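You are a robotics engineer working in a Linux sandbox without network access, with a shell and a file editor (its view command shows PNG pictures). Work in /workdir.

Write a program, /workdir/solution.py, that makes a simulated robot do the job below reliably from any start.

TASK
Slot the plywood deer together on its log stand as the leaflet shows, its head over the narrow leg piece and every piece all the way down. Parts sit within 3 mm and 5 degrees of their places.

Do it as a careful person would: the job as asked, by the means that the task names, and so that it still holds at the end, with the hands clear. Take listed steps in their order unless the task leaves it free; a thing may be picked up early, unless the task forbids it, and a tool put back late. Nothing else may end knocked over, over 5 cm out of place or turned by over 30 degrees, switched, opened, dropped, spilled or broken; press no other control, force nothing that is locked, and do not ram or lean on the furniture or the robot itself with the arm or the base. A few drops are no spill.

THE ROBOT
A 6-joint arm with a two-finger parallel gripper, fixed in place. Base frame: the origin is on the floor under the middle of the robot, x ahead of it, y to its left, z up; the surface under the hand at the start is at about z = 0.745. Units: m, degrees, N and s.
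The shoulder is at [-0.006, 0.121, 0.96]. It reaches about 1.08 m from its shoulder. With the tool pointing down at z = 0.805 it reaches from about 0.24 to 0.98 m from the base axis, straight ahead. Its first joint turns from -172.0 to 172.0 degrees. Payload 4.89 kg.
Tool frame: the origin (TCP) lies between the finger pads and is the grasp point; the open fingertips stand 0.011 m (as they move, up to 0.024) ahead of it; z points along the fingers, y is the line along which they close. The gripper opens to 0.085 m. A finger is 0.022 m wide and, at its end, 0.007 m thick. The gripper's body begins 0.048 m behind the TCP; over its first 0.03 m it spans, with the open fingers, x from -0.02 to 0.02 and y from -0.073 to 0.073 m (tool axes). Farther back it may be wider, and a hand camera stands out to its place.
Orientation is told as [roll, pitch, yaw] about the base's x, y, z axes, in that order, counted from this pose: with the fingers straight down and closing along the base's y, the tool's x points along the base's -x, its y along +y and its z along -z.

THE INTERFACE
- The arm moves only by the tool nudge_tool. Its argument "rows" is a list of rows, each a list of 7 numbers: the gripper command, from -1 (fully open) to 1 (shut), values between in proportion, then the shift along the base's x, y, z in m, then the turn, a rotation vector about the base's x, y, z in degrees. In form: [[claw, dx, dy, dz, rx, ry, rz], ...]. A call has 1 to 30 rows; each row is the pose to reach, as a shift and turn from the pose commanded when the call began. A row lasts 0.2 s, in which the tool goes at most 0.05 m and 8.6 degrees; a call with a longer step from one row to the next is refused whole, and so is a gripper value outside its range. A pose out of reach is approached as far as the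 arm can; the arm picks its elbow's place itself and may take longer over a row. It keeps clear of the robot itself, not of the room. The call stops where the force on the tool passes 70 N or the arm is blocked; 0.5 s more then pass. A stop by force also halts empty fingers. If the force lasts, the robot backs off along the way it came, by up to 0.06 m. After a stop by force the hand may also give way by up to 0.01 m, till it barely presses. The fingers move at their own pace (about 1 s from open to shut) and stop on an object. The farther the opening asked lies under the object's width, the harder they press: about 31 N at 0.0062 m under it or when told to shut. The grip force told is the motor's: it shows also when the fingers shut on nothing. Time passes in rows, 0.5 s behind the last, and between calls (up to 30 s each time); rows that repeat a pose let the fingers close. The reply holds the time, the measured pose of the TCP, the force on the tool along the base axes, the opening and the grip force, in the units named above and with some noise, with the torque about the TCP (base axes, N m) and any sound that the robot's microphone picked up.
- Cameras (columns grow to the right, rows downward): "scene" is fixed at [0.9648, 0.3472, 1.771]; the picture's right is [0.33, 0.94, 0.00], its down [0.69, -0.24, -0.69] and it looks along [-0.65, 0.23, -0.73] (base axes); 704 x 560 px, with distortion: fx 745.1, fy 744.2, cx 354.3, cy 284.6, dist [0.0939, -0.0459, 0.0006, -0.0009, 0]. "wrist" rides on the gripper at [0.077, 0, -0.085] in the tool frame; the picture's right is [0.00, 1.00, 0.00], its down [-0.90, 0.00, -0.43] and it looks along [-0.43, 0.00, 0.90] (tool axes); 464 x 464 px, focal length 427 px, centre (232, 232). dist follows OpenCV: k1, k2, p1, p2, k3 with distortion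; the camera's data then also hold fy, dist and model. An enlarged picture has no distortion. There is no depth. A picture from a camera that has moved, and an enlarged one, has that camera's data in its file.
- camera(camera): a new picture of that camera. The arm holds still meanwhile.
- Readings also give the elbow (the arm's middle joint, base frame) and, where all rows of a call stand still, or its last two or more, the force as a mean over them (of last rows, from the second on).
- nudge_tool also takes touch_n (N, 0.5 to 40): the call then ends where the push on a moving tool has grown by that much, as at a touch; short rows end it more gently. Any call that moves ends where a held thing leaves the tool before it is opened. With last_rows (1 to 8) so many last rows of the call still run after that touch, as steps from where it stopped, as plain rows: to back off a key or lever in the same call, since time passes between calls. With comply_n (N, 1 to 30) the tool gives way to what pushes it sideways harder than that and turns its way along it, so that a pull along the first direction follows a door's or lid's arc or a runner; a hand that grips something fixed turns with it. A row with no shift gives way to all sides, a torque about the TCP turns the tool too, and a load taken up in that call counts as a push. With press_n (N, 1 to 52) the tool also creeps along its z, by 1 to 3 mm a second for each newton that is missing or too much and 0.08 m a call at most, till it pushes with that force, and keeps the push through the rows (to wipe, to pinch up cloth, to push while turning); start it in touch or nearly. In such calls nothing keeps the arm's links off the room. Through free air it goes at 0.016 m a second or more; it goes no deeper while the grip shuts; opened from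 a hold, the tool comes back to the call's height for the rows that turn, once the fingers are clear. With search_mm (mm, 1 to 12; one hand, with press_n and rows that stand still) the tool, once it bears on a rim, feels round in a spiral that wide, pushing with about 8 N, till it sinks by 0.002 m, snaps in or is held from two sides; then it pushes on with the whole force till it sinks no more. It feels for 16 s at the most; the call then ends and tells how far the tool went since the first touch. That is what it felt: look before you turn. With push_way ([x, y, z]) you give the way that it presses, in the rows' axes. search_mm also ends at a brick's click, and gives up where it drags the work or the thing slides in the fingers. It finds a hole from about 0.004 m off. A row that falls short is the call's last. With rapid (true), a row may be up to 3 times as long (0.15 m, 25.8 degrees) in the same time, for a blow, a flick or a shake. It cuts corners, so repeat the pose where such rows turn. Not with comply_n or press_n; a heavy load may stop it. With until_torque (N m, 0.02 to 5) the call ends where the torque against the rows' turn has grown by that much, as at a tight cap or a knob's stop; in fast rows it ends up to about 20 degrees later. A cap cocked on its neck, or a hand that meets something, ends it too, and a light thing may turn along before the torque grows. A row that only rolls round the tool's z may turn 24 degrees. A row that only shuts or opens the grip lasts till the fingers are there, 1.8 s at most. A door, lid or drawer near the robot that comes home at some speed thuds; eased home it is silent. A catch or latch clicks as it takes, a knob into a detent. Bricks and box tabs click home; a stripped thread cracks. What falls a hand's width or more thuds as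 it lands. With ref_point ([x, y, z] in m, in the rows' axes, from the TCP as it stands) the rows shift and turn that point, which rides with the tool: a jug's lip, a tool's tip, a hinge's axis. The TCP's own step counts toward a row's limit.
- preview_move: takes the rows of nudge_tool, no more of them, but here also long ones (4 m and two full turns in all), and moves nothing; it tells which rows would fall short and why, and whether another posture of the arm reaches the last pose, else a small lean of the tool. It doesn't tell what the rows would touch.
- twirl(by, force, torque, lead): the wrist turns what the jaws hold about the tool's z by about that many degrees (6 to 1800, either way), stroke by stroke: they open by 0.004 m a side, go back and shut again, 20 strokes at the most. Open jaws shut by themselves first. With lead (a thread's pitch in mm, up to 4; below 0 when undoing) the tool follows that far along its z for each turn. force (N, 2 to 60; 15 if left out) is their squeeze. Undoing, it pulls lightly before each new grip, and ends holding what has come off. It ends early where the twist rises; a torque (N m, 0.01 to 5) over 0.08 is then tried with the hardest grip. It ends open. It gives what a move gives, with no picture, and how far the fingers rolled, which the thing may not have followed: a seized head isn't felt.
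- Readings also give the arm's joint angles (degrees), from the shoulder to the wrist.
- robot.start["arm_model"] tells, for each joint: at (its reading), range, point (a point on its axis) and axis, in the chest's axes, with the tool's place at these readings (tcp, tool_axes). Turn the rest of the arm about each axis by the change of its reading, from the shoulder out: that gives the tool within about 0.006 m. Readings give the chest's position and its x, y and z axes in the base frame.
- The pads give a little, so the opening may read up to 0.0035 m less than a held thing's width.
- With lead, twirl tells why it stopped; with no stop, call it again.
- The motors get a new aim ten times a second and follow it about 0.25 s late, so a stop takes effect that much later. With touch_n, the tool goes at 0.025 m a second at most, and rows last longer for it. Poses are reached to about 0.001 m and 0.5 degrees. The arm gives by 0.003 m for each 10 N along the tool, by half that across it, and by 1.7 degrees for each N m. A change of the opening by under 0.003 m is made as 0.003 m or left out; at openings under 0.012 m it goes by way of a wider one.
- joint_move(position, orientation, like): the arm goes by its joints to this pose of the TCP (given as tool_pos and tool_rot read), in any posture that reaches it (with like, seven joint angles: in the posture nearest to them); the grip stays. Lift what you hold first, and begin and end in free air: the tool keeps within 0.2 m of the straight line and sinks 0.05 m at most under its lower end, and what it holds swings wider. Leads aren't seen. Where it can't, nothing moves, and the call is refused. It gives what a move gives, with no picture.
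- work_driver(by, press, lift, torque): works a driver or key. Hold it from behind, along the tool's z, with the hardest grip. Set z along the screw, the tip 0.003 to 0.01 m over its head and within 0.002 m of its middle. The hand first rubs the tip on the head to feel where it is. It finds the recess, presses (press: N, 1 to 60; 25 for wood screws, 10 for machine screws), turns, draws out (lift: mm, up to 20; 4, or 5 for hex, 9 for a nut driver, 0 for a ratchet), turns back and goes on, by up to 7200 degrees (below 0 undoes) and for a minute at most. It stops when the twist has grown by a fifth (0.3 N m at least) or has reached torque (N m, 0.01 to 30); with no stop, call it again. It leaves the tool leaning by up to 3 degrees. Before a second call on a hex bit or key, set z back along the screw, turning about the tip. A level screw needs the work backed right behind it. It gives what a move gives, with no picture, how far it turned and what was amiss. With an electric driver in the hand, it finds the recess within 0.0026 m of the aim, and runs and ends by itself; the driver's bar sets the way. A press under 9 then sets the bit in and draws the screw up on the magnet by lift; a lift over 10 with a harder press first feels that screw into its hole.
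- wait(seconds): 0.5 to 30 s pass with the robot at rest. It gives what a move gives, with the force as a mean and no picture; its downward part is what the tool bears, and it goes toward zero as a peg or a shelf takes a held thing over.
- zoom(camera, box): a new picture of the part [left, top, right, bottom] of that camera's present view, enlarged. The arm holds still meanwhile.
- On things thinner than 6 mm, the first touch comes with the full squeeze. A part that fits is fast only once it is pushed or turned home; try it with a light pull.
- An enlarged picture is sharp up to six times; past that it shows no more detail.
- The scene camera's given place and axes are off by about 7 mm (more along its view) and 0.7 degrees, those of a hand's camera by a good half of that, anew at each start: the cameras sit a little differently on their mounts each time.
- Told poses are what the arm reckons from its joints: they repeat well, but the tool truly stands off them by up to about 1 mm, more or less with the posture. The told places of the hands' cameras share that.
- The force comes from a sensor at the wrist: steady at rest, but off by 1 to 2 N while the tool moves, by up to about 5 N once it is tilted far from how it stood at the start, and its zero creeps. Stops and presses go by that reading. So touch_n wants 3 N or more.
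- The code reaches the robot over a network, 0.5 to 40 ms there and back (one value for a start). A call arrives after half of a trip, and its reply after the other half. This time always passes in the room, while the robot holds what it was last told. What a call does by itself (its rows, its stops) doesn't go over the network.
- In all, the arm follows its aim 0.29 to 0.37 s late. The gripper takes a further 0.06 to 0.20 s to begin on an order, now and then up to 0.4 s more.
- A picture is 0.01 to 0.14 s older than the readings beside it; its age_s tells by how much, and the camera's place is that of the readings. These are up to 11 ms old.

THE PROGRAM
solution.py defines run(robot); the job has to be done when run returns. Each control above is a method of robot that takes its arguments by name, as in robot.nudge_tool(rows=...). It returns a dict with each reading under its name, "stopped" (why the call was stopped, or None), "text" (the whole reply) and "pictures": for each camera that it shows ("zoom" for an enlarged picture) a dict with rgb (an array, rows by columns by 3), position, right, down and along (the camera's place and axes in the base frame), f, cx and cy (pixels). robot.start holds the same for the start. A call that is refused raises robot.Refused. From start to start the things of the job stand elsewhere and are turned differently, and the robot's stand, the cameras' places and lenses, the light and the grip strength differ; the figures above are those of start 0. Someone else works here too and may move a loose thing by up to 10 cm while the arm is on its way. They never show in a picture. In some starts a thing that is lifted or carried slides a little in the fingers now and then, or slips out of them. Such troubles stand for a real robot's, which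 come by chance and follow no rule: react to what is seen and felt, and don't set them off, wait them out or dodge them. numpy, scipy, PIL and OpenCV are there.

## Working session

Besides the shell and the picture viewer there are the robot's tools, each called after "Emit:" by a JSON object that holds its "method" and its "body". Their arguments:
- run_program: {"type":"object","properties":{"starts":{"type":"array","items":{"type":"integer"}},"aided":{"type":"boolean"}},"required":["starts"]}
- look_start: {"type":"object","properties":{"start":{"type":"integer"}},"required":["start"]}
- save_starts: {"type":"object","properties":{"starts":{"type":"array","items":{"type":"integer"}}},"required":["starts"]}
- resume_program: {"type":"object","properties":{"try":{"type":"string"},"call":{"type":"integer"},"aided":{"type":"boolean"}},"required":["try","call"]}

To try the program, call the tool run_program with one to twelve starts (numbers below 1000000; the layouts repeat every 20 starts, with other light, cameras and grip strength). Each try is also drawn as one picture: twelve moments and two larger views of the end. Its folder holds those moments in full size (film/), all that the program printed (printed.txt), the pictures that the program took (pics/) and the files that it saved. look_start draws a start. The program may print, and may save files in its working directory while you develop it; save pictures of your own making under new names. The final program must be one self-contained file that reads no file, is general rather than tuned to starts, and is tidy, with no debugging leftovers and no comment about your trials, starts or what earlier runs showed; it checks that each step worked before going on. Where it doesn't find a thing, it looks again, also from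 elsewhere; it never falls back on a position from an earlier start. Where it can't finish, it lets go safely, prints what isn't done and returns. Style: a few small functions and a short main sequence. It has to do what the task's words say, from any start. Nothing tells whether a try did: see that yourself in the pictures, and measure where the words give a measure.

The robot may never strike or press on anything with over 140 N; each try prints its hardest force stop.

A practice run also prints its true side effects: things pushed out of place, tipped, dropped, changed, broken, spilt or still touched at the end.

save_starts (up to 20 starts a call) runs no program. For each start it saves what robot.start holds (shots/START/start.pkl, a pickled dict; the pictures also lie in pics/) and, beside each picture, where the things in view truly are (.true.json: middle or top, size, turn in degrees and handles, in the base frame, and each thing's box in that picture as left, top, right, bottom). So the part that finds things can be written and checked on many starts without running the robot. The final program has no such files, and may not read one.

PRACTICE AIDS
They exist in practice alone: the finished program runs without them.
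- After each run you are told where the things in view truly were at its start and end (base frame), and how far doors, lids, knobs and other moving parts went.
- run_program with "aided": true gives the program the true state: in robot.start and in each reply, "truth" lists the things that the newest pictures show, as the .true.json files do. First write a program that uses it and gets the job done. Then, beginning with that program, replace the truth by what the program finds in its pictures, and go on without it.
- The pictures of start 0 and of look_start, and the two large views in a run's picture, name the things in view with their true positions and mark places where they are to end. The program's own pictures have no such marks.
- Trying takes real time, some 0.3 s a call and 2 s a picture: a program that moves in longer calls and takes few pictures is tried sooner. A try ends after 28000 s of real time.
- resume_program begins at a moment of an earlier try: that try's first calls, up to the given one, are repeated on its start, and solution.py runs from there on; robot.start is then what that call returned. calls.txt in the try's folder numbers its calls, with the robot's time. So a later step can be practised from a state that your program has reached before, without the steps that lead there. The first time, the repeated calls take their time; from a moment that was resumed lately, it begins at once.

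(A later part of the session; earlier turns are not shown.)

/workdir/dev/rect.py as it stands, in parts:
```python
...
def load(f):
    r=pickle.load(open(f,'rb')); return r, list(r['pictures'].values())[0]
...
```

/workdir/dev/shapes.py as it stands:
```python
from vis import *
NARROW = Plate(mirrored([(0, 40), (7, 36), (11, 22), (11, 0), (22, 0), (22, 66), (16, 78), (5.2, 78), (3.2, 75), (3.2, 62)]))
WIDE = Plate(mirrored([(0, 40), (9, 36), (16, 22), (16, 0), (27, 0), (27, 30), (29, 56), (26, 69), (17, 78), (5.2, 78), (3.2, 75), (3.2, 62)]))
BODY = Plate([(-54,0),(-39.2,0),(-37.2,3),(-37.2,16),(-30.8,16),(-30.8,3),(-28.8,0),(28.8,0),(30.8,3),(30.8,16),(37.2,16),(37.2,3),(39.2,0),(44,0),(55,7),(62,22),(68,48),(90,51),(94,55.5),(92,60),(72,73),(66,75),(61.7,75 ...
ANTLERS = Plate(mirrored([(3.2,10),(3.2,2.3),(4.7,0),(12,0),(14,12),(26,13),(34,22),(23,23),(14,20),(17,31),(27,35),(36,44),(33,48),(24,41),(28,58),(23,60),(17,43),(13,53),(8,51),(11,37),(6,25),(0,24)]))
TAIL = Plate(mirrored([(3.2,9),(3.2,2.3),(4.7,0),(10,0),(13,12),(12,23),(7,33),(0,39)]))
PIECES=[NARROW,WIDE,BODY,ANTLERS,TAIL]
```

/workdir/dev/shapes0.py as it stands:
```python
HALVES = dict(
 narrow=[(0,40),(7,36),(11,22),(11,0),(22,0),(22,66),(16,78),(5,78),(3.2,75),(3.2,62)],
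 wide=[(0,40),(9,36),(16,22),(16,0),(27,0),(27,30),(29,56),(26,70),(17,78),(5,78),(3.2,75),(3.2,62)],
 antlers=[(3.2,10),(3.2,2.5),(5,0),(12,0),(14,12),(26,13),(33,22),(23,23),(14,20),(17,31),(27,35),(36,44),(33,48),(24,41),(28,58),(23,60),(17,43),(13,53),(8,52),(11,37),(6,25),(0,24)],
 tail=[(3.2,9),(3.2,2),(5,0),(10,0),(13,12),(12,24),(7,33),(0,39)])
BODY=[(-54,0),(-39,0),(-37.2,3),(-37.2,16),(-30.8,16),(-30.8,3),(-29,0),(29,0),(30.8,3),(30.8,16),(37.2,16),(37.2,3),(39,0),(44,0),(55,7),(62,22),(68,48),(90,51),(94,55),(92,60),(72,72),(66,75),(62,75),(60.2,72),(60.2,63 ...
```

View /tmp/m.png

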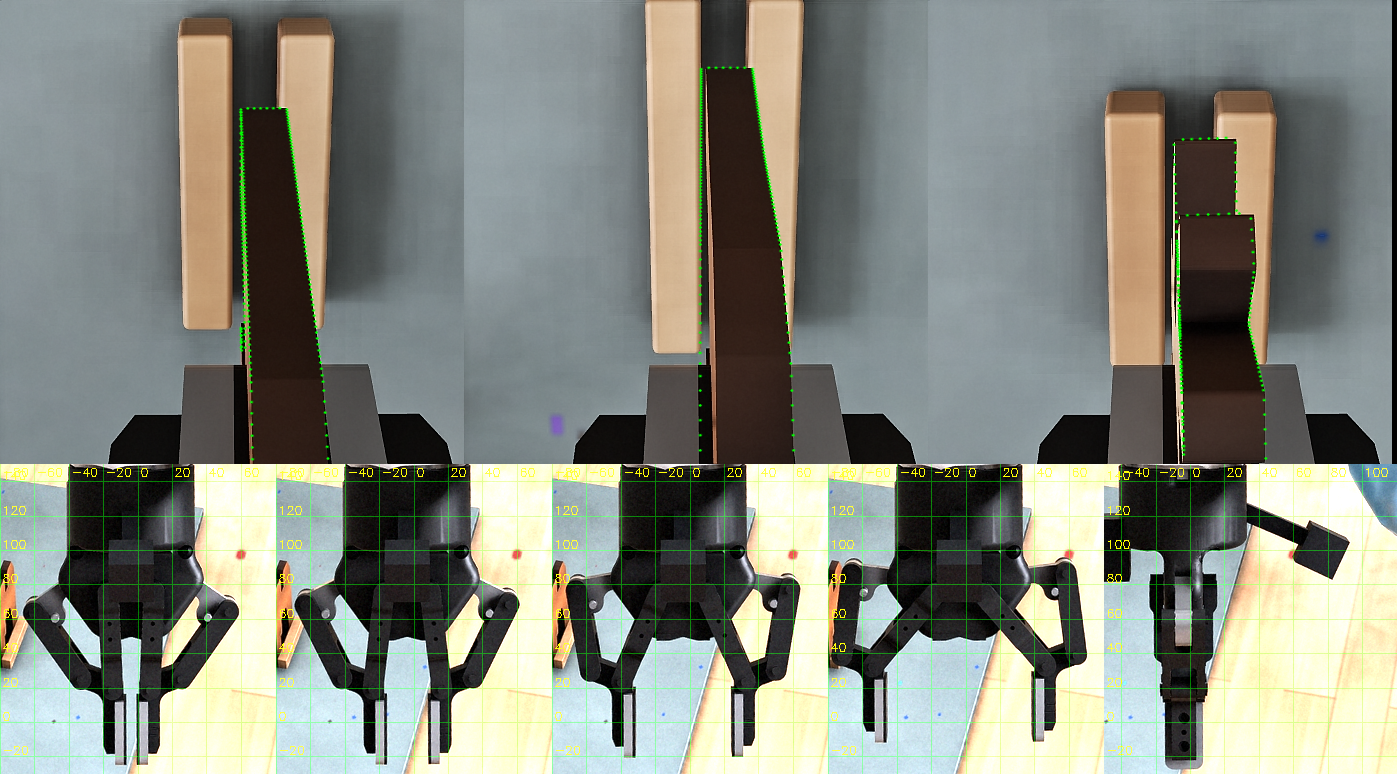

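```bash
cd /workdir
cat dev/base.py > solution.py; cat >> solution.py <<'EOF'
def run(robot):
    print(robot.start['text'])
EOF
head -5 runs/012_start0/calls.txt
```

```text
1 1.1 s nudge_tool
2 1.1 s zoom
3 2.9 s nudge_tool
4 2.9 s camera
5 4.8 s nudge_tool
```

Emit:
{"method": "resume_program", "body": {"try": "runs/012_start0", "call": 3}}

```text
start 0: the program ran to its end; ended at 3 s after 0 calls; force stops 0; side effects: none; picture: runs/014_start0/film.png
truly, at the start (base frame, m): narrow leg piece middle [0.03, 0.665, 0.793], turned 0.0 degrees; wide leg piece middle [0.37, 0.77, 0.793], turned 0.0 degrees; deer body middle [0.0, 0.77, 0.791], turned 0.0 degrees; antler piece middle [0.435, 0.665, 0.784], turned 0.0 degrees; deer tail middle [0.34, 0.645, 0.773], turned 0.0 degrees
truly, at the end (base frame, m): narrow leg piece middle [0.03, 0.665, 0.793], turned 0.0 degrees; wide leg piece middle [0.37, 0.77, 0.793], turned 0.0 degrees; deer body middle [0.0, 0.77, 0.791], turned 0.0 degrees; antler piece middle [0.435, 0.665, 0.784], turned 0.0 degrees; deer tail middle [0.34, 0.645, 0.773], turned 0.0 degrees; deer kit board middle [0.2, 0.695, 0.754], turned 0.0 degrees
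time: 2.9
tool_pos: [0.2069, 0.388, 1.0727]
tool_rot: [2.8, -5.5, 33.4]
ft_force: [0.3, -0.1, 0.3]
wrist_torque: [0.0, 0.03, 0.02]
finger_gap: 0.0853
grip_force: 0.1
joint angles: [49.7, -16.5, 0.0, 116.0, 105.6, 88.8, 16.2]
elbow: [-0.023, -0.0878, 1.368]
out of reach, approached as far as the arm can: row 5 (row 5: the arm would meet the robot's body; short by 0.018 m and 4.0 degrees)
joints allow a turn about the tool's z of: [150.0, -190.0]
chest position: [-0.0001, -0.0002, 0.96]
chest axes: [[1.0, 0.0, 0.0001], [0.0, 1.0, 0.0001], [-0.0001, -0.0001, 1.0]]
```

```bash
cd /workdir && ls dev runs && cat dev/vis.py && cat dev/shapes.py
```

```text
dev:
aided1.py
base.py
rect.py
shapes.py
shapes0.py
shapes1.pkl
t1.py
t2.py
t3.py
vis.py

runs:
002_start1
003_start0
004_start0
005_start0
006_start0
007_start0
008_start1
008_start10
008_start11
008_start12
008_start2
008_start3
008_start4
008_start5
008_start6
008_start7
008_start8
008_start9
009_start1
010_start10
010_start11
010_start2
010_start3
010_start4
010_start5
010_start6
010_start7
010_start8
010_start9
011_start3
012_start0
012_start10
012_start8
013_start0
014_start0
import cv2
import numpy as np
from numpy.linalg import inv, norm
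from scipy.spatial.transform import Rotation


def pose(at=(0, 0, 0), turn=(0, 0, 0)):
    frame = np.eye(4)
    frame[:3, :3] = Rotation.from_rotvec(turn, degrees=True).as_matrix()
    frame[:3, 3] = at
    return frame


def apply(frame, points):
    return points @ frame[:3, :3].T + frame[:3, 3]


def unit(v):
    return v / np.maximum(norm(v, axis=-1, keepdims=True), 1e-9)


def mirrored(half):
    return half + [(-x, z) for x, z in reversed(half) if x]


def rectangle(x0, x1, z0, z1):
    return [(x0, z0), (x1, z0), (x1, z1), (x0, z1)]


def along(loop, step):
    """Points along a closed outline in the x-z plane, and the outline's direction at each."""
    points, ways = [], []
    corners = np.insert(np.array(loop, float), 1, 0, axis=1)
    for a, b in zip(corners, np.roll(corners, -1, 0)):
        n = int(norm(b - a) / step + 0.5)
        points += [a + (b - a) * (k + 0.5) / n for k in range(n)]
        ways += [unit(b - a)] * n
    return np.array(points), np.array(ways)


Y = np.array([0.0, 1.0, 0.0])


class Plate:
    """A flat solid: a counter-clockwise outline in its x-z plane, with a thickness along y."""

    def __init__(self, outline, thick=6.0):
        self.half = thick / 2
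        self.corners = np.insert(np.array(outline, float), 1, 0, axis=1)
        self.sides = np.roll(self.corners, -1, 0) - self.corners
        self.rim, self.ways = along(outline, 1.0)

    def edges(self, eye):
        """Points on the edges turned to the eye, their directions, and which way is lighter (0: unknown)."""
        out = np.cross(Y, self.ways)
        side_seen = np.sum(out * (eye - self.rim), 1) > 0
        found = []
        for s in (-1, 1):
            face_seen = s * eye[1] > self.half
            lighter = (-out if face_seen else s * Y) * side_seen[:, None]
            keep = side_seen | face_seen
            points = self.rim + 0.02 * out + s * self.half * Y
            found.append((points[keep], self.ways[keep], lighter[keep]))
        out = unit(np.cross(Y, self.sides))
        side_seen = np.sum(out * (eye - self.corners), 1) > 0
        keep = side_seen != np.roll(side_seen, 1)
        bulge = unit(out + np.roll(out, 1, 0))[keep]
        for y in np.linspace(-0.7, 0.7, 6) * self.half:
            found.append((self.corners[keep] + 0.02 * bulge + y * Y, np.tile(Y, (len(bulge), 1)), bulge))
        return [np.concatenate(column) for column in zip(*found)]

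    def hides(self, points, eye):
        """Whether the plate lies between each point and the eye."""
        ray = eye - points + 1e-7
        slab = (np.array([[-1], [1]]) * (self.half - 0.005) - points[:, 1]) / ray[:, 1]
        enter, leave = np.clip(np.sort(slab, 0), 0, 1)[:, :, None]
        cross = lambda a, b: a[..., 0] * b[..., 2] - a[..., 2] * b[..., 0]
        gap, slant = self.corners - points[:, None], cross(ray[:, None], self.sides)
        t, s = cross(gap, self.sides) / slant, cross(gap, ray[:, None]) / slant
        ahead = (s >= 0) & (s < 1) & (t > enter)
        return (leave > enter)[:, 0] & ((ahead.sum(1) % 2 == 1) | (ahead & (t < leave)).any(1))


class View:
    def __init__(self, picture, blocks=()):
        self.rgb = picture["rgb"].astype(np.float32)
        self.f, self.centre = picture["f"], np.array([picture["cx"], picture["cy"]]) - OFF
        self.told = pose(1000 * np.array(picture["position"]))
        axes = np.stack([picture["right"], picture["down"], picture["along"]], 1)
        self.told[:3, :3] = Rotation.from_matrix(axes).as_matrix()
        self.camera, self.blocks, self.slopes = self.told, list(blocks), {}

    def project(self, points, camera=None):
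        p = apply(inv(self.camera if camera is None else camera), points)
        return self.centre + self.f * p[..., :2] / np.maximum(p[..., 2:], 1)

    def gradients(self, blur):
        if blur not in self.slopes:
            soft = cv2.GaussianBlur(self.rgb, (0, 0), blur)
            self.slopes[blur] = [blur * cv2.Sobel(soft, -1, *d, scale=1 / 8) for d in ((1, 0), (0, 1))]
        return self.slopes[blur]
OFF = 0.5

def visible_edges(view, parts, others):
    eye = view.camera[:3, 3]
    found = []
    for plate, frame in parts:
        points, ways, lighter = plate.edges(apply(inv(frame), eye))
        found.append((apply(frame, points), ways @ frame[:3, :3].T, lighter @ frame[:3, :3].T))
    points, ways, lighter = [np.concatenate(column) for column in zip(*found)]
    pixels = view.project(points)
    keep = np.all((pixels > 4) & (pixels < np.array(view.rgb.shape[1::-1]) - 5), 1)
    keep &= np.abs(np.sum(ways * unit(eye - points), 1)) < 0.985
    for plate, frame in parts + others + view.blocks:
        keep[keep] = ~plate.hides(apply(inv(frame), points[keep]), apply(inv(frame), eye))
    return points[keep], ways[keep], lighter[keep]


def trace(view, parts, others, reach):
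    """Pairs each visible model point with the best picture edge within reach (mm) across it."""
    points, ways, lighter = visible_edges(view, parts, others)
    if not len(points):
        return points, np.zeros((0, 2)), np.zeros((0, 2)), np.zeros(0), np.zeros(0, bool)
    pixels = view.project(points)
    across = unit(view.project(points + ways) - pixels)[:, ::-1] * (1, -1)
    sign = np.sign(np.sum((view.project(points + lighter) - pixels) * across, 1))[:, None]
    scale = view.f / norm(points - view.camera[:3, 3], axis=1)
    span = max(reach * np.median(scale), 2.5)
    steps = np.linspace(-span, span, 41)
    grid = (pixels[:, None] + steps[:, None] * across[:, None]).astype(np.float32)
    gx, gy = [cv2.remap(g, grid, None, cv2.INTER_CUBIC) for g in view.gradients(max(1, int(span / 10)))]
    nx, ny = across.T[:, :, None, None]
    slope, skew = gx * nx + gy * ny, norm(gx * ny - gy * nx, axis=2)
    strength = np.where(sign == 0, norm(slope, axis=2), sign * slope.sum(2) / 3 ** 0.5)
    peak = (strength[:, 1:-1] >= strength[:, :-2]) & (strength[:, 1:-1] > strength[:, 2:])
    peak &= strength[:, 1:-1] > np.maximum(5, 2 * skew[:, 1:-1])
    merit = peak * np.sqrt(np.abs(strength[:, 1:-1])) * (1 - 0.6 * np.abs(steps[1:-1]) / span)
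    best = merit.argmax(1) + 1
    a, b, c = [strength[np.arange(len(best)), best + k] for k in (-1, 0, 1)]
    shift = steps[best] + span / 20 * np.clip(0.5 * (a - c) / np.minimum(a - 2 * b + c, -1e-6), -1, 1)
    return points, pixels + shift[:, None] * across, across, scale, peak.any(1)


def fit(parts, frame, slack, views, others=(), reaches=(4, 2, 1, 0.5, 0.3), mount_slack=None):
    """Moves a rigid group of plates until its edges lie on the pictures' edges."""
    slack = np.array(list(slack) + list(mount_slack or []), float)
    x = np.zeros(len(slack))
    start = [view.camera for view in views]
    cameras = lambda x: [c @ pose(x[6:9], x[9:]) for c in start] if mount_slack else start
    placed = lambda x: frame @ pose(x[:3], x[3:6])
    for reach in reaches:
        now = placed(x)
        traces = [trace(view, [(p, now @ f) for p, f in parts], list(others), reach) for view in views]

        def errors(x):
            moved = placed(x) @ inv(now)
            return np.concatenate([(np.sum((view.project(apply(moved, points), camera) - pixels) * across, 1) / scale)[ok]
                                   for view, camera, (points, pixels, across, scale, ok) in zip(views, cameras(x), traces)])
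        jacobian = np.stack([errors(x + d) - errors(x) for d in 1e-3 * np.eye(len(x))], 1) / 1e-3
        for width in (0.6, 0.4, 0.3, 0.2, 0.2):
            error = errors(x)
            weighted = jacobian.T / ((width * reach) ** 2 + error ** 2) / 6
            x = x - np.linalg.solve(weighted @ jacobian + np.diag(slack ** -2.0), weighted @ error + x / slack ** 2)
        for view, camera in zip(views, cameras(x)):
            view.camera = camera
    error = errors(x)
    fit.rms = np.sqrt(np.mean(np.minimum(error ** 2, 0.09))) if len(error) else 0
    return placed(x), np.sum(np.abs(error) < reaches[-1] * 0.8) / max(sum(len(t[0]) for t in traces), 40)
from vis import *
NARROW = Plate(mirrored([(0, 40), (7, 36), (11, 22), (11, 0), (22, 0), (22, 66), (16, 78), (5.2, 78), (3.2, 75), (3.2, 62)]))
WIDE = Plate(mirrored([(0, 40), (9, 36), (16, 22), (16, 0), (27, 0), (27, 30), (29, 56), (26, 69), (17, 78), (5.2, 78), (3.2, 75), (3.2, 62)]))
BODY = Plate([(-54,0),(-39.2,0),(-37.2,3),(-37.2,16),(-30.8,16),(-30.8,3),(-28.8,0),(28.8,0),(30.8,3),(30.8,16),(37.2,16),(37.2,3),(39.2,0),(44,0),(55,7),(62,22),(68,48),(90,51),(94,55.5),(92,60),(72,73),(66,75),(61.7,75),(60.2,72.7),(60.2,63),(53.8,63),(53.8,72.7),(52.3,75),(48,75),(44,68),(42,44),(36,34),(26,32),(-47.3,32),(-48.8,29.7),(-48.8,22),(-55.2,22),(-55.2,29.7),(-56.7,32),(-60,32),(-65,24),(-64,10)])
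ANTLERS = Plate(mirrored([(3.2,10),(3.2,2.3),(4.7,0),(12,0),(14,12),(26,13),(34,22),(23,23),(14,20),(17,31),(27,35),(36,44),(33,48),(24,41),(28,58),(23,60),(17,43),(13,53),(8,51),(11,37),(6,25),(0,24)]))
TAIL = Plate(mirrored([(3.2,9),(3.2,2.3),(4.7,0),(10,0),(13,12),(12,23),(7,33),(0,39)]))
PIECES=[NARROW,WIDE,BODY,ANTLERS,TAIL]
```

```bash
cd /workdir && cat dev/base.py && cat dev/aided1.py && cat dev/t1.py && cat dev/t3.py
```

```text
import pickle
import numpy as np, cv2
from scipy.spatial.transform import Rotation as Rot
R0 = np.diag([-1.0, 1.0, -1.0])
def rot_of(rpy): return Rot.from_euler('xyz', rpy, degrees=True).as_matrix() @ R0
def yawrot(yaw, tilt=0.0):
    return Rot.from_euler('z', yaw, degrees=True).as_matrix() @ Rot.from_euler('y', -tilt, degrees=True).as_matrix() @ R0
class Arm:
    def __init__(s, robot):
        s.r = robot; s.last = robot.start; s.claw = -1.0
        s.p = np.array(robot.start['tool_pos']); s.R = rot_of(robot.start['tool_rot']); s.n = 0
    def go(s, p, R=None, claw=None, step=0.045, hold=1, **kw):
        R = s.R if R is None else R
        if claw is not None: s.claw = claw
        p = np.array(p, float)
        d = p - s.p; rv = Rot.from_matrix(R @ s.R.T).as_rotvec(degrees=True)
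        n = int(max(1, np.ceil(np.linalg.norm(d) / step), np.ceil(np.linalg.norm(rv) / 8.0)))
        rows = [[s.claw, *(d * k / n), *(rv * k / n)] for k in range(1, n + 1)]
        rows += [rows[-1]] * min(hold, 30 - n)
        s.last = s.r.nudge_tool(rows=[[float(v) for v in r] for r in rows], **kw)
        s.p, s.R = p, R
        if s.last['stopped']:
            print('stopped', s.last['stopped'])
            s.p = np.array(s.last['tool_pos']); s.R = rot_of(s.last['tool_rot'])
        return s.last
    def save(s, name, rep):
        pickle.dump({k: v for k, v in rep.items()}, open(name + '.pkl', 'wb'))
        for c, pic in rep['pictures'].items():
            cv2.imwrite(f'{name}_{c}.png', pic['rgb'][:, :, ::-1])
def proj(c, P):
    d = np.asarray(P, float) - c['position']
    z = d @ c['along']
    return np.stack([c['cx'] + c['f'] * (d @ c['right']) / z, c['cy'] + c['f'] * (d @ c['down']) / z], -1)
CAMP = np.array([0.077, 0, -0.085]); CAMA = np.array([-0.43, 0, 0.9028])
def viewpose(target, yaw, tilt, dist):
    R = yawrot(yaw, tilt)
    return np.array(target) - R @ (CAMA * dist + CAMP), R
import pickle
import numpy as np, cv2
from scipy.spatial.transform import Rotation as Rot
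R0 = np.diag([-1.0, 1.0, -1.0])
def rot_of(rpy): return Rot.from_euler('xyz', rpy, degrees=True).as_matrix() @ R0
def yawrot(yaw, tilt=0.0):
    return Rot.from_euler('z', yaw, degrees=True).as_matrix() @ Rot.from_euler('y', -tilt, degrees=True).as_matrix() @ R0
class Arm:
    def __init__(s, robot):
        s.r = robot; s.last = robot.start; s.claw = -1.0
        s.p = np.array(robot.start['tool_pos']); s.R = rot_of(robot.start['tool_rot']); s.n = 0
    def go(s, p, R=None, claw=None, step=0.045, hold=1, **kw):
        R = s.R if R is None else R
        if claw is not None: s.claw = claw
        p = np.array(p, float)
        d = p - s.p; rv = Rot.from_matrix(R @ s.R.T).as_rotvec(degrees=True)
        n = int(max(1, np.ceil(np.linalg.norm(d) / step), np.ceil(np.linalg.norm(rv) / 8.0)))
        rows = [[s.claw, *(d * k / n), *(rv * k / n)] for k in range(1, n + 1)]
        rows += [rows[-1]] * min(hold, 30 - n)
        s.last = s.r.nudge_tool(rows=[[float(v) for v in r] for r in rows], **kw)
        s.p, s.R = p, R
        if s.last['stopped']:
            if 'as much as' not in s.last['stopped']: print('stopped', s.last['time'], s.last['stopped'])
            s.p = np.array(s.last['tool_pos']); s.R = rot_of(s.last['tool_rot'])
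        return s.last
    def save(s, name, rep):
        pickle.dump({k: v for k, v in rep.items()}, open(name + '.pkl', 'wb'))
        for c, pic in rep['pictures'].items():
            cv2.imwrite(f'{name}_{c}.png', pic['rgb'][:, :, ::-1])
def proj(c, P):
    d = np.asarray(P, float) - c['position']
    z = d @ c['along']
    return np.stack([c['cx'] + c['f'] * (d @ c['right']) / z, c['cy'] + c['f'] * (d @ c['down']) / z], -1)
CAMP = np.array([0.077, 0, -0.085]); CAMA = np.array([-0.43, 0, 0.9028])
def viewpose(target, yaw, tilt, dist):
    R = yawrot(yaw, tilt)
    return np.array(target) - R @ (CAMA * dist + CAMP), R
K = {}
def look(robot, a, tag, cams=('wrist',), held=None):
    for cam in cams:
        r = robot.camera(camera=cam)
        for t in r['truth']:
            n = t['name']
            if n == held:
                r = a.last; rel = (rot_of(r['tool_rot']).T @ (np.array(t['centre']) - r['tool_pos']) * 1000).round(1)
                if tag == 'grip': a.rel = rel
                if np.abs(rel - a.rel).max() > 1.4 or t['tilt'] > 0.5: print('  HELD', n, tag, r['time'], rel - a.rel, t['yaw'], t['tilt'], r['finger_gap'])
            elif n in K and (np.linalg.norm(np.array(t['centre']) - K[n]['centre']) > 0.0025 or abs(t['yaw'] - K[n]['yaw']) > 1.5) and n not in a.done:
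                print('  MOVED', tag, a.last['time'], n, K[n]['centre'], t['centre'], t['yaw'], t['tilt'])
            K[n] = t
def run(robot):
    a = Arm(robot); a.done = []
    K.update({t['name']: t for t in robot.start['truth']})
    st = np.array(K['deer body']['centre']) + [0.2, -0.041, -0.011]
    a.go([a.p[0], a.p[1], 1.05])
    a.go(*viewpose(st, 90, 0, 0.4)); look(robot, a, 'first', ('wrist', 'scene'))
    for k, (name, dz, dx, sx, yaw, seat) in enumerate([('narrow leg piece', .068, 0, .034, 90, .766), ('wide leg piece', .068, 0, -.034, 90, .766), ('deer body', 0.039, -0.0145, 0, 0, .812), ('antler piece', .048, 0, .057, 90, .865), ('deer tail', .047, 0, -.051, 90, .825)]):
        a.go([a.p[0], a.p[1], 0.98])
        for it in range(3):
            t = K[name]; y = t['yaw']; u = np.array([np.cos(np.radians(y)), np.sin(np.radians(y)), 0])
            g = np.array([t['centre'][0], t['centre'][1], 0.754 + dz]) + dx * u
            a.go([g[0], g[1], 0.98], yawrot(y), claw=0.3)
            a.go(g + [0, 0, 0.06]); look(robot, a, 'pre')
            if np.linalg.norm(np.array(K[name]['centre']) - t['centre']) < 0.002: break
        a.go(g, step=0.02)
        r = a.go(a.p, claw=1.0, hold=4); a.done.append(name)
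        look(robot, a, 'grip', held=name)
        a.go(g + [0, 0, 0.02], step=0.01)
        a.go([g[0], g[1], 0.98]); look(robot, a, 'lift', held=name)
        for it in range(3):
            t = K['slotted log stand']; y = t['yaw']; u = np.array([np.cos(np.radians(y)), np.sin(np.radians(y)), 0])
            q = np.array([t['centre'][0], t['centre'][1], seat + dz]) + sx * u
            a.go([q[0], q[1], 0.98], yawrot(yaw + y)); look(robot, a, 'carry', held=name)
            if np.linalg.norm(np.array(K['slotted log stand']['centre']) - t['centre']) < 0.002: break
        a.go(q + [0, 0, [.018, .018, .036, .026, .024][k]], hold=3); look(robot, a, 'above', held=name)
        r = a.go(q - [0, 0, 0.003], step=0.002, touch_n=6); print(k, 'seat', round((r['tool_pos'][2] - q[2]) * 1000, 1), r['ft_force'][2], end='; ')
        r = a.go(a.p, claw=0.55, hold=3)
        a.go(a.p + [0, 0, 0.03], step=0.01)
import sys,pickle; sys.path.insert(0,'/workdir/dev')
import vis
from vis import *
from shapes0 import *
np.set_printoptions(precision=2,suppress=True,linewidth=170)
def lv(f):
    r=pickle.load(open(f+'.pkl','rb')); v=View(list(r['pictures'].values())[0]); v.r=r; return v
def vec(T): return np.r_[T[:3,3],Rotation.from_matrix(T[:3,:3]).as_rotvec(degrees=True)]
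class Slots(Plate):
    def __init__(s,w,l1,l2,d=34):
        a=[along(rectangle(x-w/2,x+w/2,-l/2,l/2),1.0) for x,l in ((d,l1),(-d,l2))]
        s.rim,s.ways=[np.concatenate(c) for c in zip(*a)]
    def edges(s,eye): return s.rim,s.ways,np.cross(Y,s.ways)
    def hides(s,p,e): return np.zeros(len(p),bool)
FLAT=pose(turn=(90,0,0))
if __name__=='__main__':
  for s,c in ((8,(300,679)),(0,(200,729)),(10,(300,679))):
    d=f'runs/012_start{s}/'
    v=lv(d+'slot'); print(v.f,v.centre,v.r['text'])
    for w,l1,l2 in ((6.4,44.6,54.6),):
        vs=[lv(d+f'cal{k}') for k in range(7)]
        print([v.r['last']['tool_rot'] for v in vs])
        S=Slots(w,l1,l2)
        st=pose((*c,778.8))
        ests=[]
        for v in vs:
            T,q=fit([(S,FLAT)],st,(9,9,.01,.01,.01,3),[v],reaches=(9,6,4,2,1)); ests.append(T); print('  ',vec(T),q)
        T,q=fit([(S,FLAT)],st,(9,9,5,.01,.01,3),vs,reaches=(9,6,4,2,1,.5,.3),mount_slack=(4,4,4,.5,.5,.5))
        print(s,vec(T),q,fit.rms,vec(inv(vs[0].told)@vs[0].camera))
        for v in vs:
            T2,q=fit([(S,FLAT)],T,(9,9,9,.01,.01,3),[v],reaches=(1,.5,.3)); print('  ',vec(T2),round(q,2),round(fit.rms,3))
def overlay(v,parts,others=(),s=1,col=(0,255,0)):
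    im=cv2.resize(np.clip(v.rgb,0,255).astype(np.uint8)[:,:,::-1],None,fx=s,fy=s,interpolation=cv2.INTER_CUBIC).copy()
    pts,_,_=visible_edges(v,list(parts),list(others))
    for p in v.project(pts): cv2.circle(im,tuple(int(x) for x in np.round(((p+.5)*s-.5)*16)),12,col,-1,cv2.LINE_AA,4)
    return im
from t1 import *
from shapes import *
import base,time
mount8=pose((-4.54,-1.84,-2.6),(0.07,0.04,0.27))
X=[(129.33,614.12),(469.01,719.48),(84.09,719.26),(533.92,614.49),(438.96,594.4)]
def tool(r): T=np.eye(4); T[:3,:3]=base.rot_of(r['tool_rot']); T[:3,3]=np.array(r['tool_pos'])*1000; return T
pad=Plate(rectangle(-11,11,-14,24),7)
ims=[]
for k,P in enumerate(PIECES):
  for j in range(2):
    if (k,j)==(2,1): continue
    vs=[lv(f'/workdir/runs/012_start8/hand{k}{j}{i}') for i in range(2)]
    Tt=tool(vs[0].r['last']); Tg=tool(vs[0].r['grip'])
    for v in vs: v.camera=v.told@mount8; v.blocks=[(pad,Tt@pose((0,s*6.5,0))) for s in(-1,1)]
    rel=inv(Tg)@pose((*X[k],754)); rel=pose((rel[0,3],0,rel[2,3]),(0,np.degrees(np.arctan2(rel[0,2],rel[0,0])),0))
    T0=Tt@rel
    for pert in [np.zeros(6),(2,0,3,0,3,0),(-2,0,-4,0,-5,0)]:
        t=time.time()
        T,q=fit([(P,np.eye(4))],T0@pose(pert[:3],pert[3:]),(5,1,5,.5,6,.5),vs,reaches=(6,4,2,1,.5,.3,.2))
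        if pert[0]==0 and (k,j) in ((1,0),(3,0),(0,0)): ims.append(overlay(vs[0],[(P,T)]))
        print(k,j,vec(inv(T0)@T),round(q,2),round(fit.rms,3),round(time.time()-t,2))
import rect
g=[]
for k in range(5):
    r,c=rect.load(f'/workdir/runs/013_start0/g{k}.pkl'); R=base.rot_of(r['last']['tool_rot']); print(r['last'])
    im=rect.rectify(c,r['last']['tool_pos'],R[:,1] if k<4 else R[:,0],-R[:,2],(-80,80) if k<4 else (-50,120),(-30,150),1.72,20); g.append(cv2.convertScaleAbs(im,alpha=1.6))
g=np.hstack(g); a=np.hstack(ims)
cv2.imwrite('/tmp/m.png',np.vstack([np.pad(a,((0,0),(0,g.shape[1]-a.shape[1]),(0,0))),g]))
```

View /workdir/start0/pics/000_scene.png

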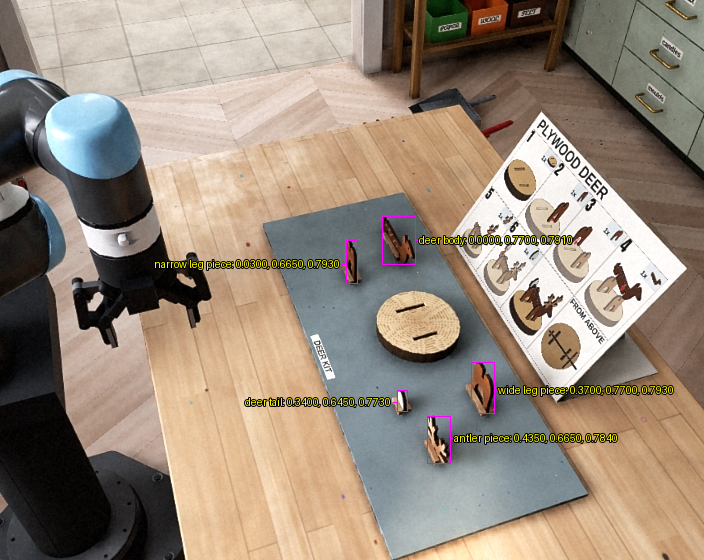

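```bash
cd /workdir && python -c "
import cv2,numpy as np,pickle,json
ims=[]
for s in range(20):
    im=cv2.imread(f'shots/{s}/pics/000_scene.png'); ims.append(cv2.resize(im,(352,280),interpolation=cv2.INTER_AREA))
    r=pickle.load(open(f'shots/{s}/start.pkl','rb')); t=json.load(open(f'shots/{s}/pics/000_scene.true.json'))
    t=t if isinstance(t,list) else t.get('things',t)
    print(s,r['tool_pos'],r['tool_rot'],np.round(r['pictures']['scene']['position'],2),[ (x['centre']) for x in t if x['name']=='deer body'], r['joint angles'] if 'joint angles' in r else '')
cv2.imwrite('/tmp/m.png',np.vstack([np.hstack(ims[i*5:i*5+5]) for i in range(4)]))
print({k:v for k,v in r.items() if k not in('pictures','text')}); print({k:v for k,v in r['pictures']['scene'].items() if k!='rgb'})
"; cat dev/rect.py; ls runs/012_start8
```

```text
0 [0.343, 0.3075, 1.0868] [0.0, 0.0, 0.0] [0.96 0.35 1.77] [[0.0, 0.77, 0.791]] [28.6, -12.7, 0.0, 109.4, 96.7, 90.0, 28.6]
1 [-0.0888, 0.4881, 0.9992] [0.0, 0.0, 0.0] [0.76 0.15 1.39] [[0.1, 0.77, 0.791]] [91.7, 3.7, 0.0, 107.7, 111.3, 90.0, 91.7]
2 [0.4643, 0.3215, 1.0623] [0.1, 0.0, 0.0] [-0.25  0.4   1.65] [[0.0, 0.82, 0.791]] [23.4, 2.0, 0.0, 99.8, 101.8, 89.9, 23.4]
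3 [0.1071, 0.4481, 1.079] [-0.1, 0.0, -0.1] [1.08 0.23 1.71] [[0.15, 0.77, 0.791]] [66.7, -7.7, 0.0, 106.5, 98.8, 90.0, 66.8]
4 [0.313, 0.5433, 1.0339] [0.0, 0.0, 0.0] [-0.33  0.17  1.35] [[0.0, 0.72, 0.791]] [52.1, 14.2, 0.0, 90.0, 104.2, 90.0, 52.1]
5 [0.1411, 0.4518, 1.0462] [0.1, 0.0, -0.1] [0.86 0.41 1.47] [[0.1, 0.77, 0.791]] [62.9, -5.6, 0.0, 109.6, 104.1, 90.0, 62.9]
6 [0.3567, 0.5236, 1.1066] [0.0, 0.0, 0.0] [-0.23  0.37  1.54] [[0.0, 0.77, 0.791]] [47.6, 13.0, 0.0, 80.7, 93.7, 90.0, 47.6]
7 [0.5283, 0.3503, 1.0872] [0.0, -0.1, 0.0] [-0.16  0.36  1.52] [[0.15, 0.72, 0.791]] [23.6, 10.8, 0.0, 86.2, 97.1, 90.0, 23.6]
8 [0.3449, 0.4861, 1.0154] [-0.1, 0.1, 0.0] [0.82 0.3  1.46] [[0.1, 0.72, 0.791]] [45.9, 10.2, 0.0, 97.8, 107.8, 89.9, 45.8]
9 [0.0015, 0.4863, 1.0696] [0.0, 0.0, 0.0] [0.79 0.38 1.6 ] [[0.2, 0.72, 0.791]] [81.0, -1.9, 0.0, 102.6, 100.7, 90.0, 81.0]
10 [0.4048, 0.2495, 1.0058] [0.0, 0.0, 0.0] [0.74 0.14 1.5 ] [[0.1, 0.72, 0.791]] [17.5, -8.8, 0.0, 118.5, 109.7, 90.0, 17.5]
11 [0.5934, 0.1566, 1.0732] [0.0, 0.0, 0.0] [-0.16  0.23  1.62] [[0.15, 0.72, 0.791]] [2.4, 7.2, 0.0, 92.6, 99.8, 90.0, 2.4]
12 [0.4283, 0.2234, 1.0633] [0.0, 0.0, 0.0] [-0.42  0.36  1.37] [[0.1, 0.72, 0.791]] [13.1, -10.3, 0.0, 111.0, 100.7, 90.0, 13.1]
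13 [0.3359, 0.2937, 1.0066] [0.0, 0.0, 0.0] [-0.24  0.3   1.53] [[0.05, 0.77, 0.791]] [27.4, -12.3, 0.0, 121.2, 108.8, 90.0, 27.4]
14 [0.2248, 0.445, 1.0076] [0.0, 0.0, 0.0] [ 0.99 -0.11  1.49] [[0.1, 0.72, 0.791]] [53.3, -1.7, 0.0, 111.9, 110.2, 90.0, 53.3]
15 [0.4806, 0.3064, 1.069] [0.0, 0.1, 0.0] [0.77 0.31 1.55] [[0.1, 0.82, 0.791]] [21.1, 2.4, 0.0, 98.4, 100.8, 89.9, 21.1]
16 [0.1506, 0.5641, 1.0654] [0.0, 0.0, -0.1] [0.87 0.32 1.51] [[0.2, 0.72, 0.791]] [67.3, 9.5, 0.0, 91.1, 100.5, 90.0, 67.4]
17 [0.0743, 0.5654, 1.0159] [0.0, 0.1, 0.0] [0.98 0.43 1.39] [[0.15, 0.72, 0.791]] [74.8, 10.4, 0.0, 97.5, 107.9, 89.9, 74.9]
18 [0.4399, 0.2111, 1.0504] [0.0, 0.0, 0.0] [0.78 0.12 1.49] [[0.1, 0.72, 0.791]] [11.1, -9.4, 0.0, 112.2, 102.9, 90.0, 11.1]
19 [0.3924, 0.3904, 1.0257] [0.0, 0.0, 0.0] [0.91 0.57 1.44] [[0.1, 0.82, 0.791]] [34.4, 2.8, 0.0, 104.5, 107.3, 90.0, 34.4]
{'stopped': None, 'time': 0.0, 'tool_pos': [0.3924, 0.3904, 1.0257], 'tool_rot': [0.0, 0.0, 0.0], 'ft_force': [0.0, 0.0, 0.0], 'wrist_torque': [0.0, 0.0, 0.0], 'finger_gap': 0.0851, 'grip_force': 0.0, 'joint angles': [34.4, 2.8, 0.0, 104.5, 107.3, 90.0, 34.4], 'elbow': [0.0729, 0.0181, 1.3839], 'chest position': [-0.0, -0.0, 0.96], 'chest axes': [[1.0, -0.0002, 0.0], [0.0002, 1.0, 0.0], [0.0, 0.0, 1.0]], 'arm_model': {'at': [34.43, 2.81, 0.0, 104.52, 107.33, 90.0, 34.43], 'range': [[-170.0, 170.0], [-95.0, 112.0], [0.0, 0.0], [2.0, 164.0], [-66.0, 273.0], [-170.0, 170.0], [-175.0, 175.0]], 'point': [[0.06, 0.0, 0.0], [-0.018, 0.1138, 0.0], [-0.018, 0.1138, 0.0], [0.0733, 0.0176, 0.4245], [0.3819, 0.2292, 0.3077], [0.3101, 0.3339, 0.3077], [0.3926, 0.3904, 0.2077]], 'axis': [[0.0, 0.0, 1.0], [-0.5654, 0.8248, 0.0], [0.0, 0.0, 0.0], [-0.5654, 0.8248, 0.0], [0.5654, -0.8248, 0.0], [-0.8248, -0.5654, 0.0001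], [-0.0001, -0.0001, -1.0]], 'slides': [False, False, False, False, False, False, False], 'tcp': [0.3925, 0.3904, 0.0656], 'tool_axes': [[-1.0, 0.0, 0.0001], [0.0, 1.0, -0.0001], [-0.0001, -0.0001, -1.0]]}}
{'position': array([0.9111, 0.5679, 1.4401]), 'right': array([0.1646, 0.9864, 0.    ]), 'down': array([ 0.6624, -0.1105, -0.741 ]), 'along': array([-0.7309,  0.1219, -0.6715]), 'f': 670.4, 'cx': 354.3, 'cy': 284.6, 'fy': 669.6, 'dist': array([ 0.0939, -0.0459,  0.0006, -0.0009,  0.    ]), 'model': 'radial', 'age_s': 0.052}
import pickle, numpy as np, cv2, sys
sys.path.insert(0,'/workdir/dev')
from base import *
def load(f):
    r=pickle.load(open(f,'rb')); return r, list(r['pictures'].values())[0]
def rectify(c, o, eu, ev, ur, vr, s=6, grid=10):
    us=np.arange(ur[0],ur[1],1/s); vs=np.arange(vr[1],vr[0],-1/s)
    U,V=np.meshgrid(us,vs)
    P=np.array(o)+U[...,None]*np.array(eu)/1000+V[...,None]*np.array(ev)/1000
    q=proj(c,P).astype(np.float32)-0.5
    im=cv2.remap(c['rgb'],q[...,0],q[...,1],cv2.INTER_CUBIC)[:,:,::-1].copy()
    if grid:
        ov=im.copy()
        for u in range(int(np.ceil(ur[0]/grid))*grid,ur[1],grid):
            x=int(round((u-ur[0])*s)); cv2.line(ov,(x,0),(x,im.shape[0]),(0,255,0),1); cv2.putText(im,str(u),(x+2,12),0,0.4,(0,255,255))
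        for v in range(int(np.ceil(vr[0]/grid))*grid,vr[1],grid):
            y=int(round((vr[1]-v)*s)); cv2.line(ov,(0,y),(im.shape[1],y),(0,255,0),1); cv2.putText(im,str(v),(2,y-2),0,0.4,(0,255,255))
        im=cv2.addWeighted(im,0.7,ov,0.3,0)
    return im
cal0.pkl
cal0_zoom.png
cal1.pkl
cal1_zoom.png
cal2.pkl
cal2_zoom.png
cal3.pkl
cal3_zoom.png
cal4.pkl
cal4_zoom.png
cal5.pkl
cal5_zoom.png
cal6.pkl
cal6_zoom.png
calls.txt
film
film.png
hand000.pkl
hand000_zoom.png
hand001.pkl
hand001_zoom.png
hand010.pkl
hand010_zoom.png
hand011.pkl
hand011_zoom.png
hand100.pkl
hand100_zoom.png
hand101.pkl
hand101_zoom.png
hand110.pkl
hand110_zoom.png
hand111.pkl
hand111_zoom.png
hand200.pkl
hand200_zoom.png
hand201.pkl
hand201_zoom.png
hand210.pkl
hand210_zoom.png
hand211.pkl
hand211_zoom.png
hand300.pkl
hand300_zoom.png
hand301.pkl
hand301_zoom.png
hand310.pkl
hand310_zoom.png
hand311.pkl
hand311_zoom.png
hand400.pkl
hand400_zoom.png
hand401.pkl
hand401_zoom.png
hand410.pkl
hand410_zoom.png
hand411.pkl
hand411_zoom.png
p00.pkl
p00_zoom.png
p01.pkl
p01_zoom.png
p02.pkl
p02_zoom.png
p10.pkl
p10_zoom.png
p11.pkl
p11_zoom.png
p12.pkl
p12_zoom.png
p20.pkl
p20_zoom.png
p21.pkl
p21_zoom.png
p22.pkl
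p22_zoom.png
p30.pkl
p30_zoom.png
p31.pkl
p31_zoom.png
p32.pkl
p32_zoom.png
p40.pkl
p40_zoom.png
p41.pkl
p41_zoom.png
p42.pkl
p42_zoom.png
pics
plain.pkl
plain_zoom.png
printed.txt
scene.pkl
scene_zoom.png
slot.pkl
slot_zoom.png
solution.py
survey0.pkl
survey0_wrist.png
survey1.pkl
survey1_wrist.png
survey2.pkl
survey2_wrist.png
```

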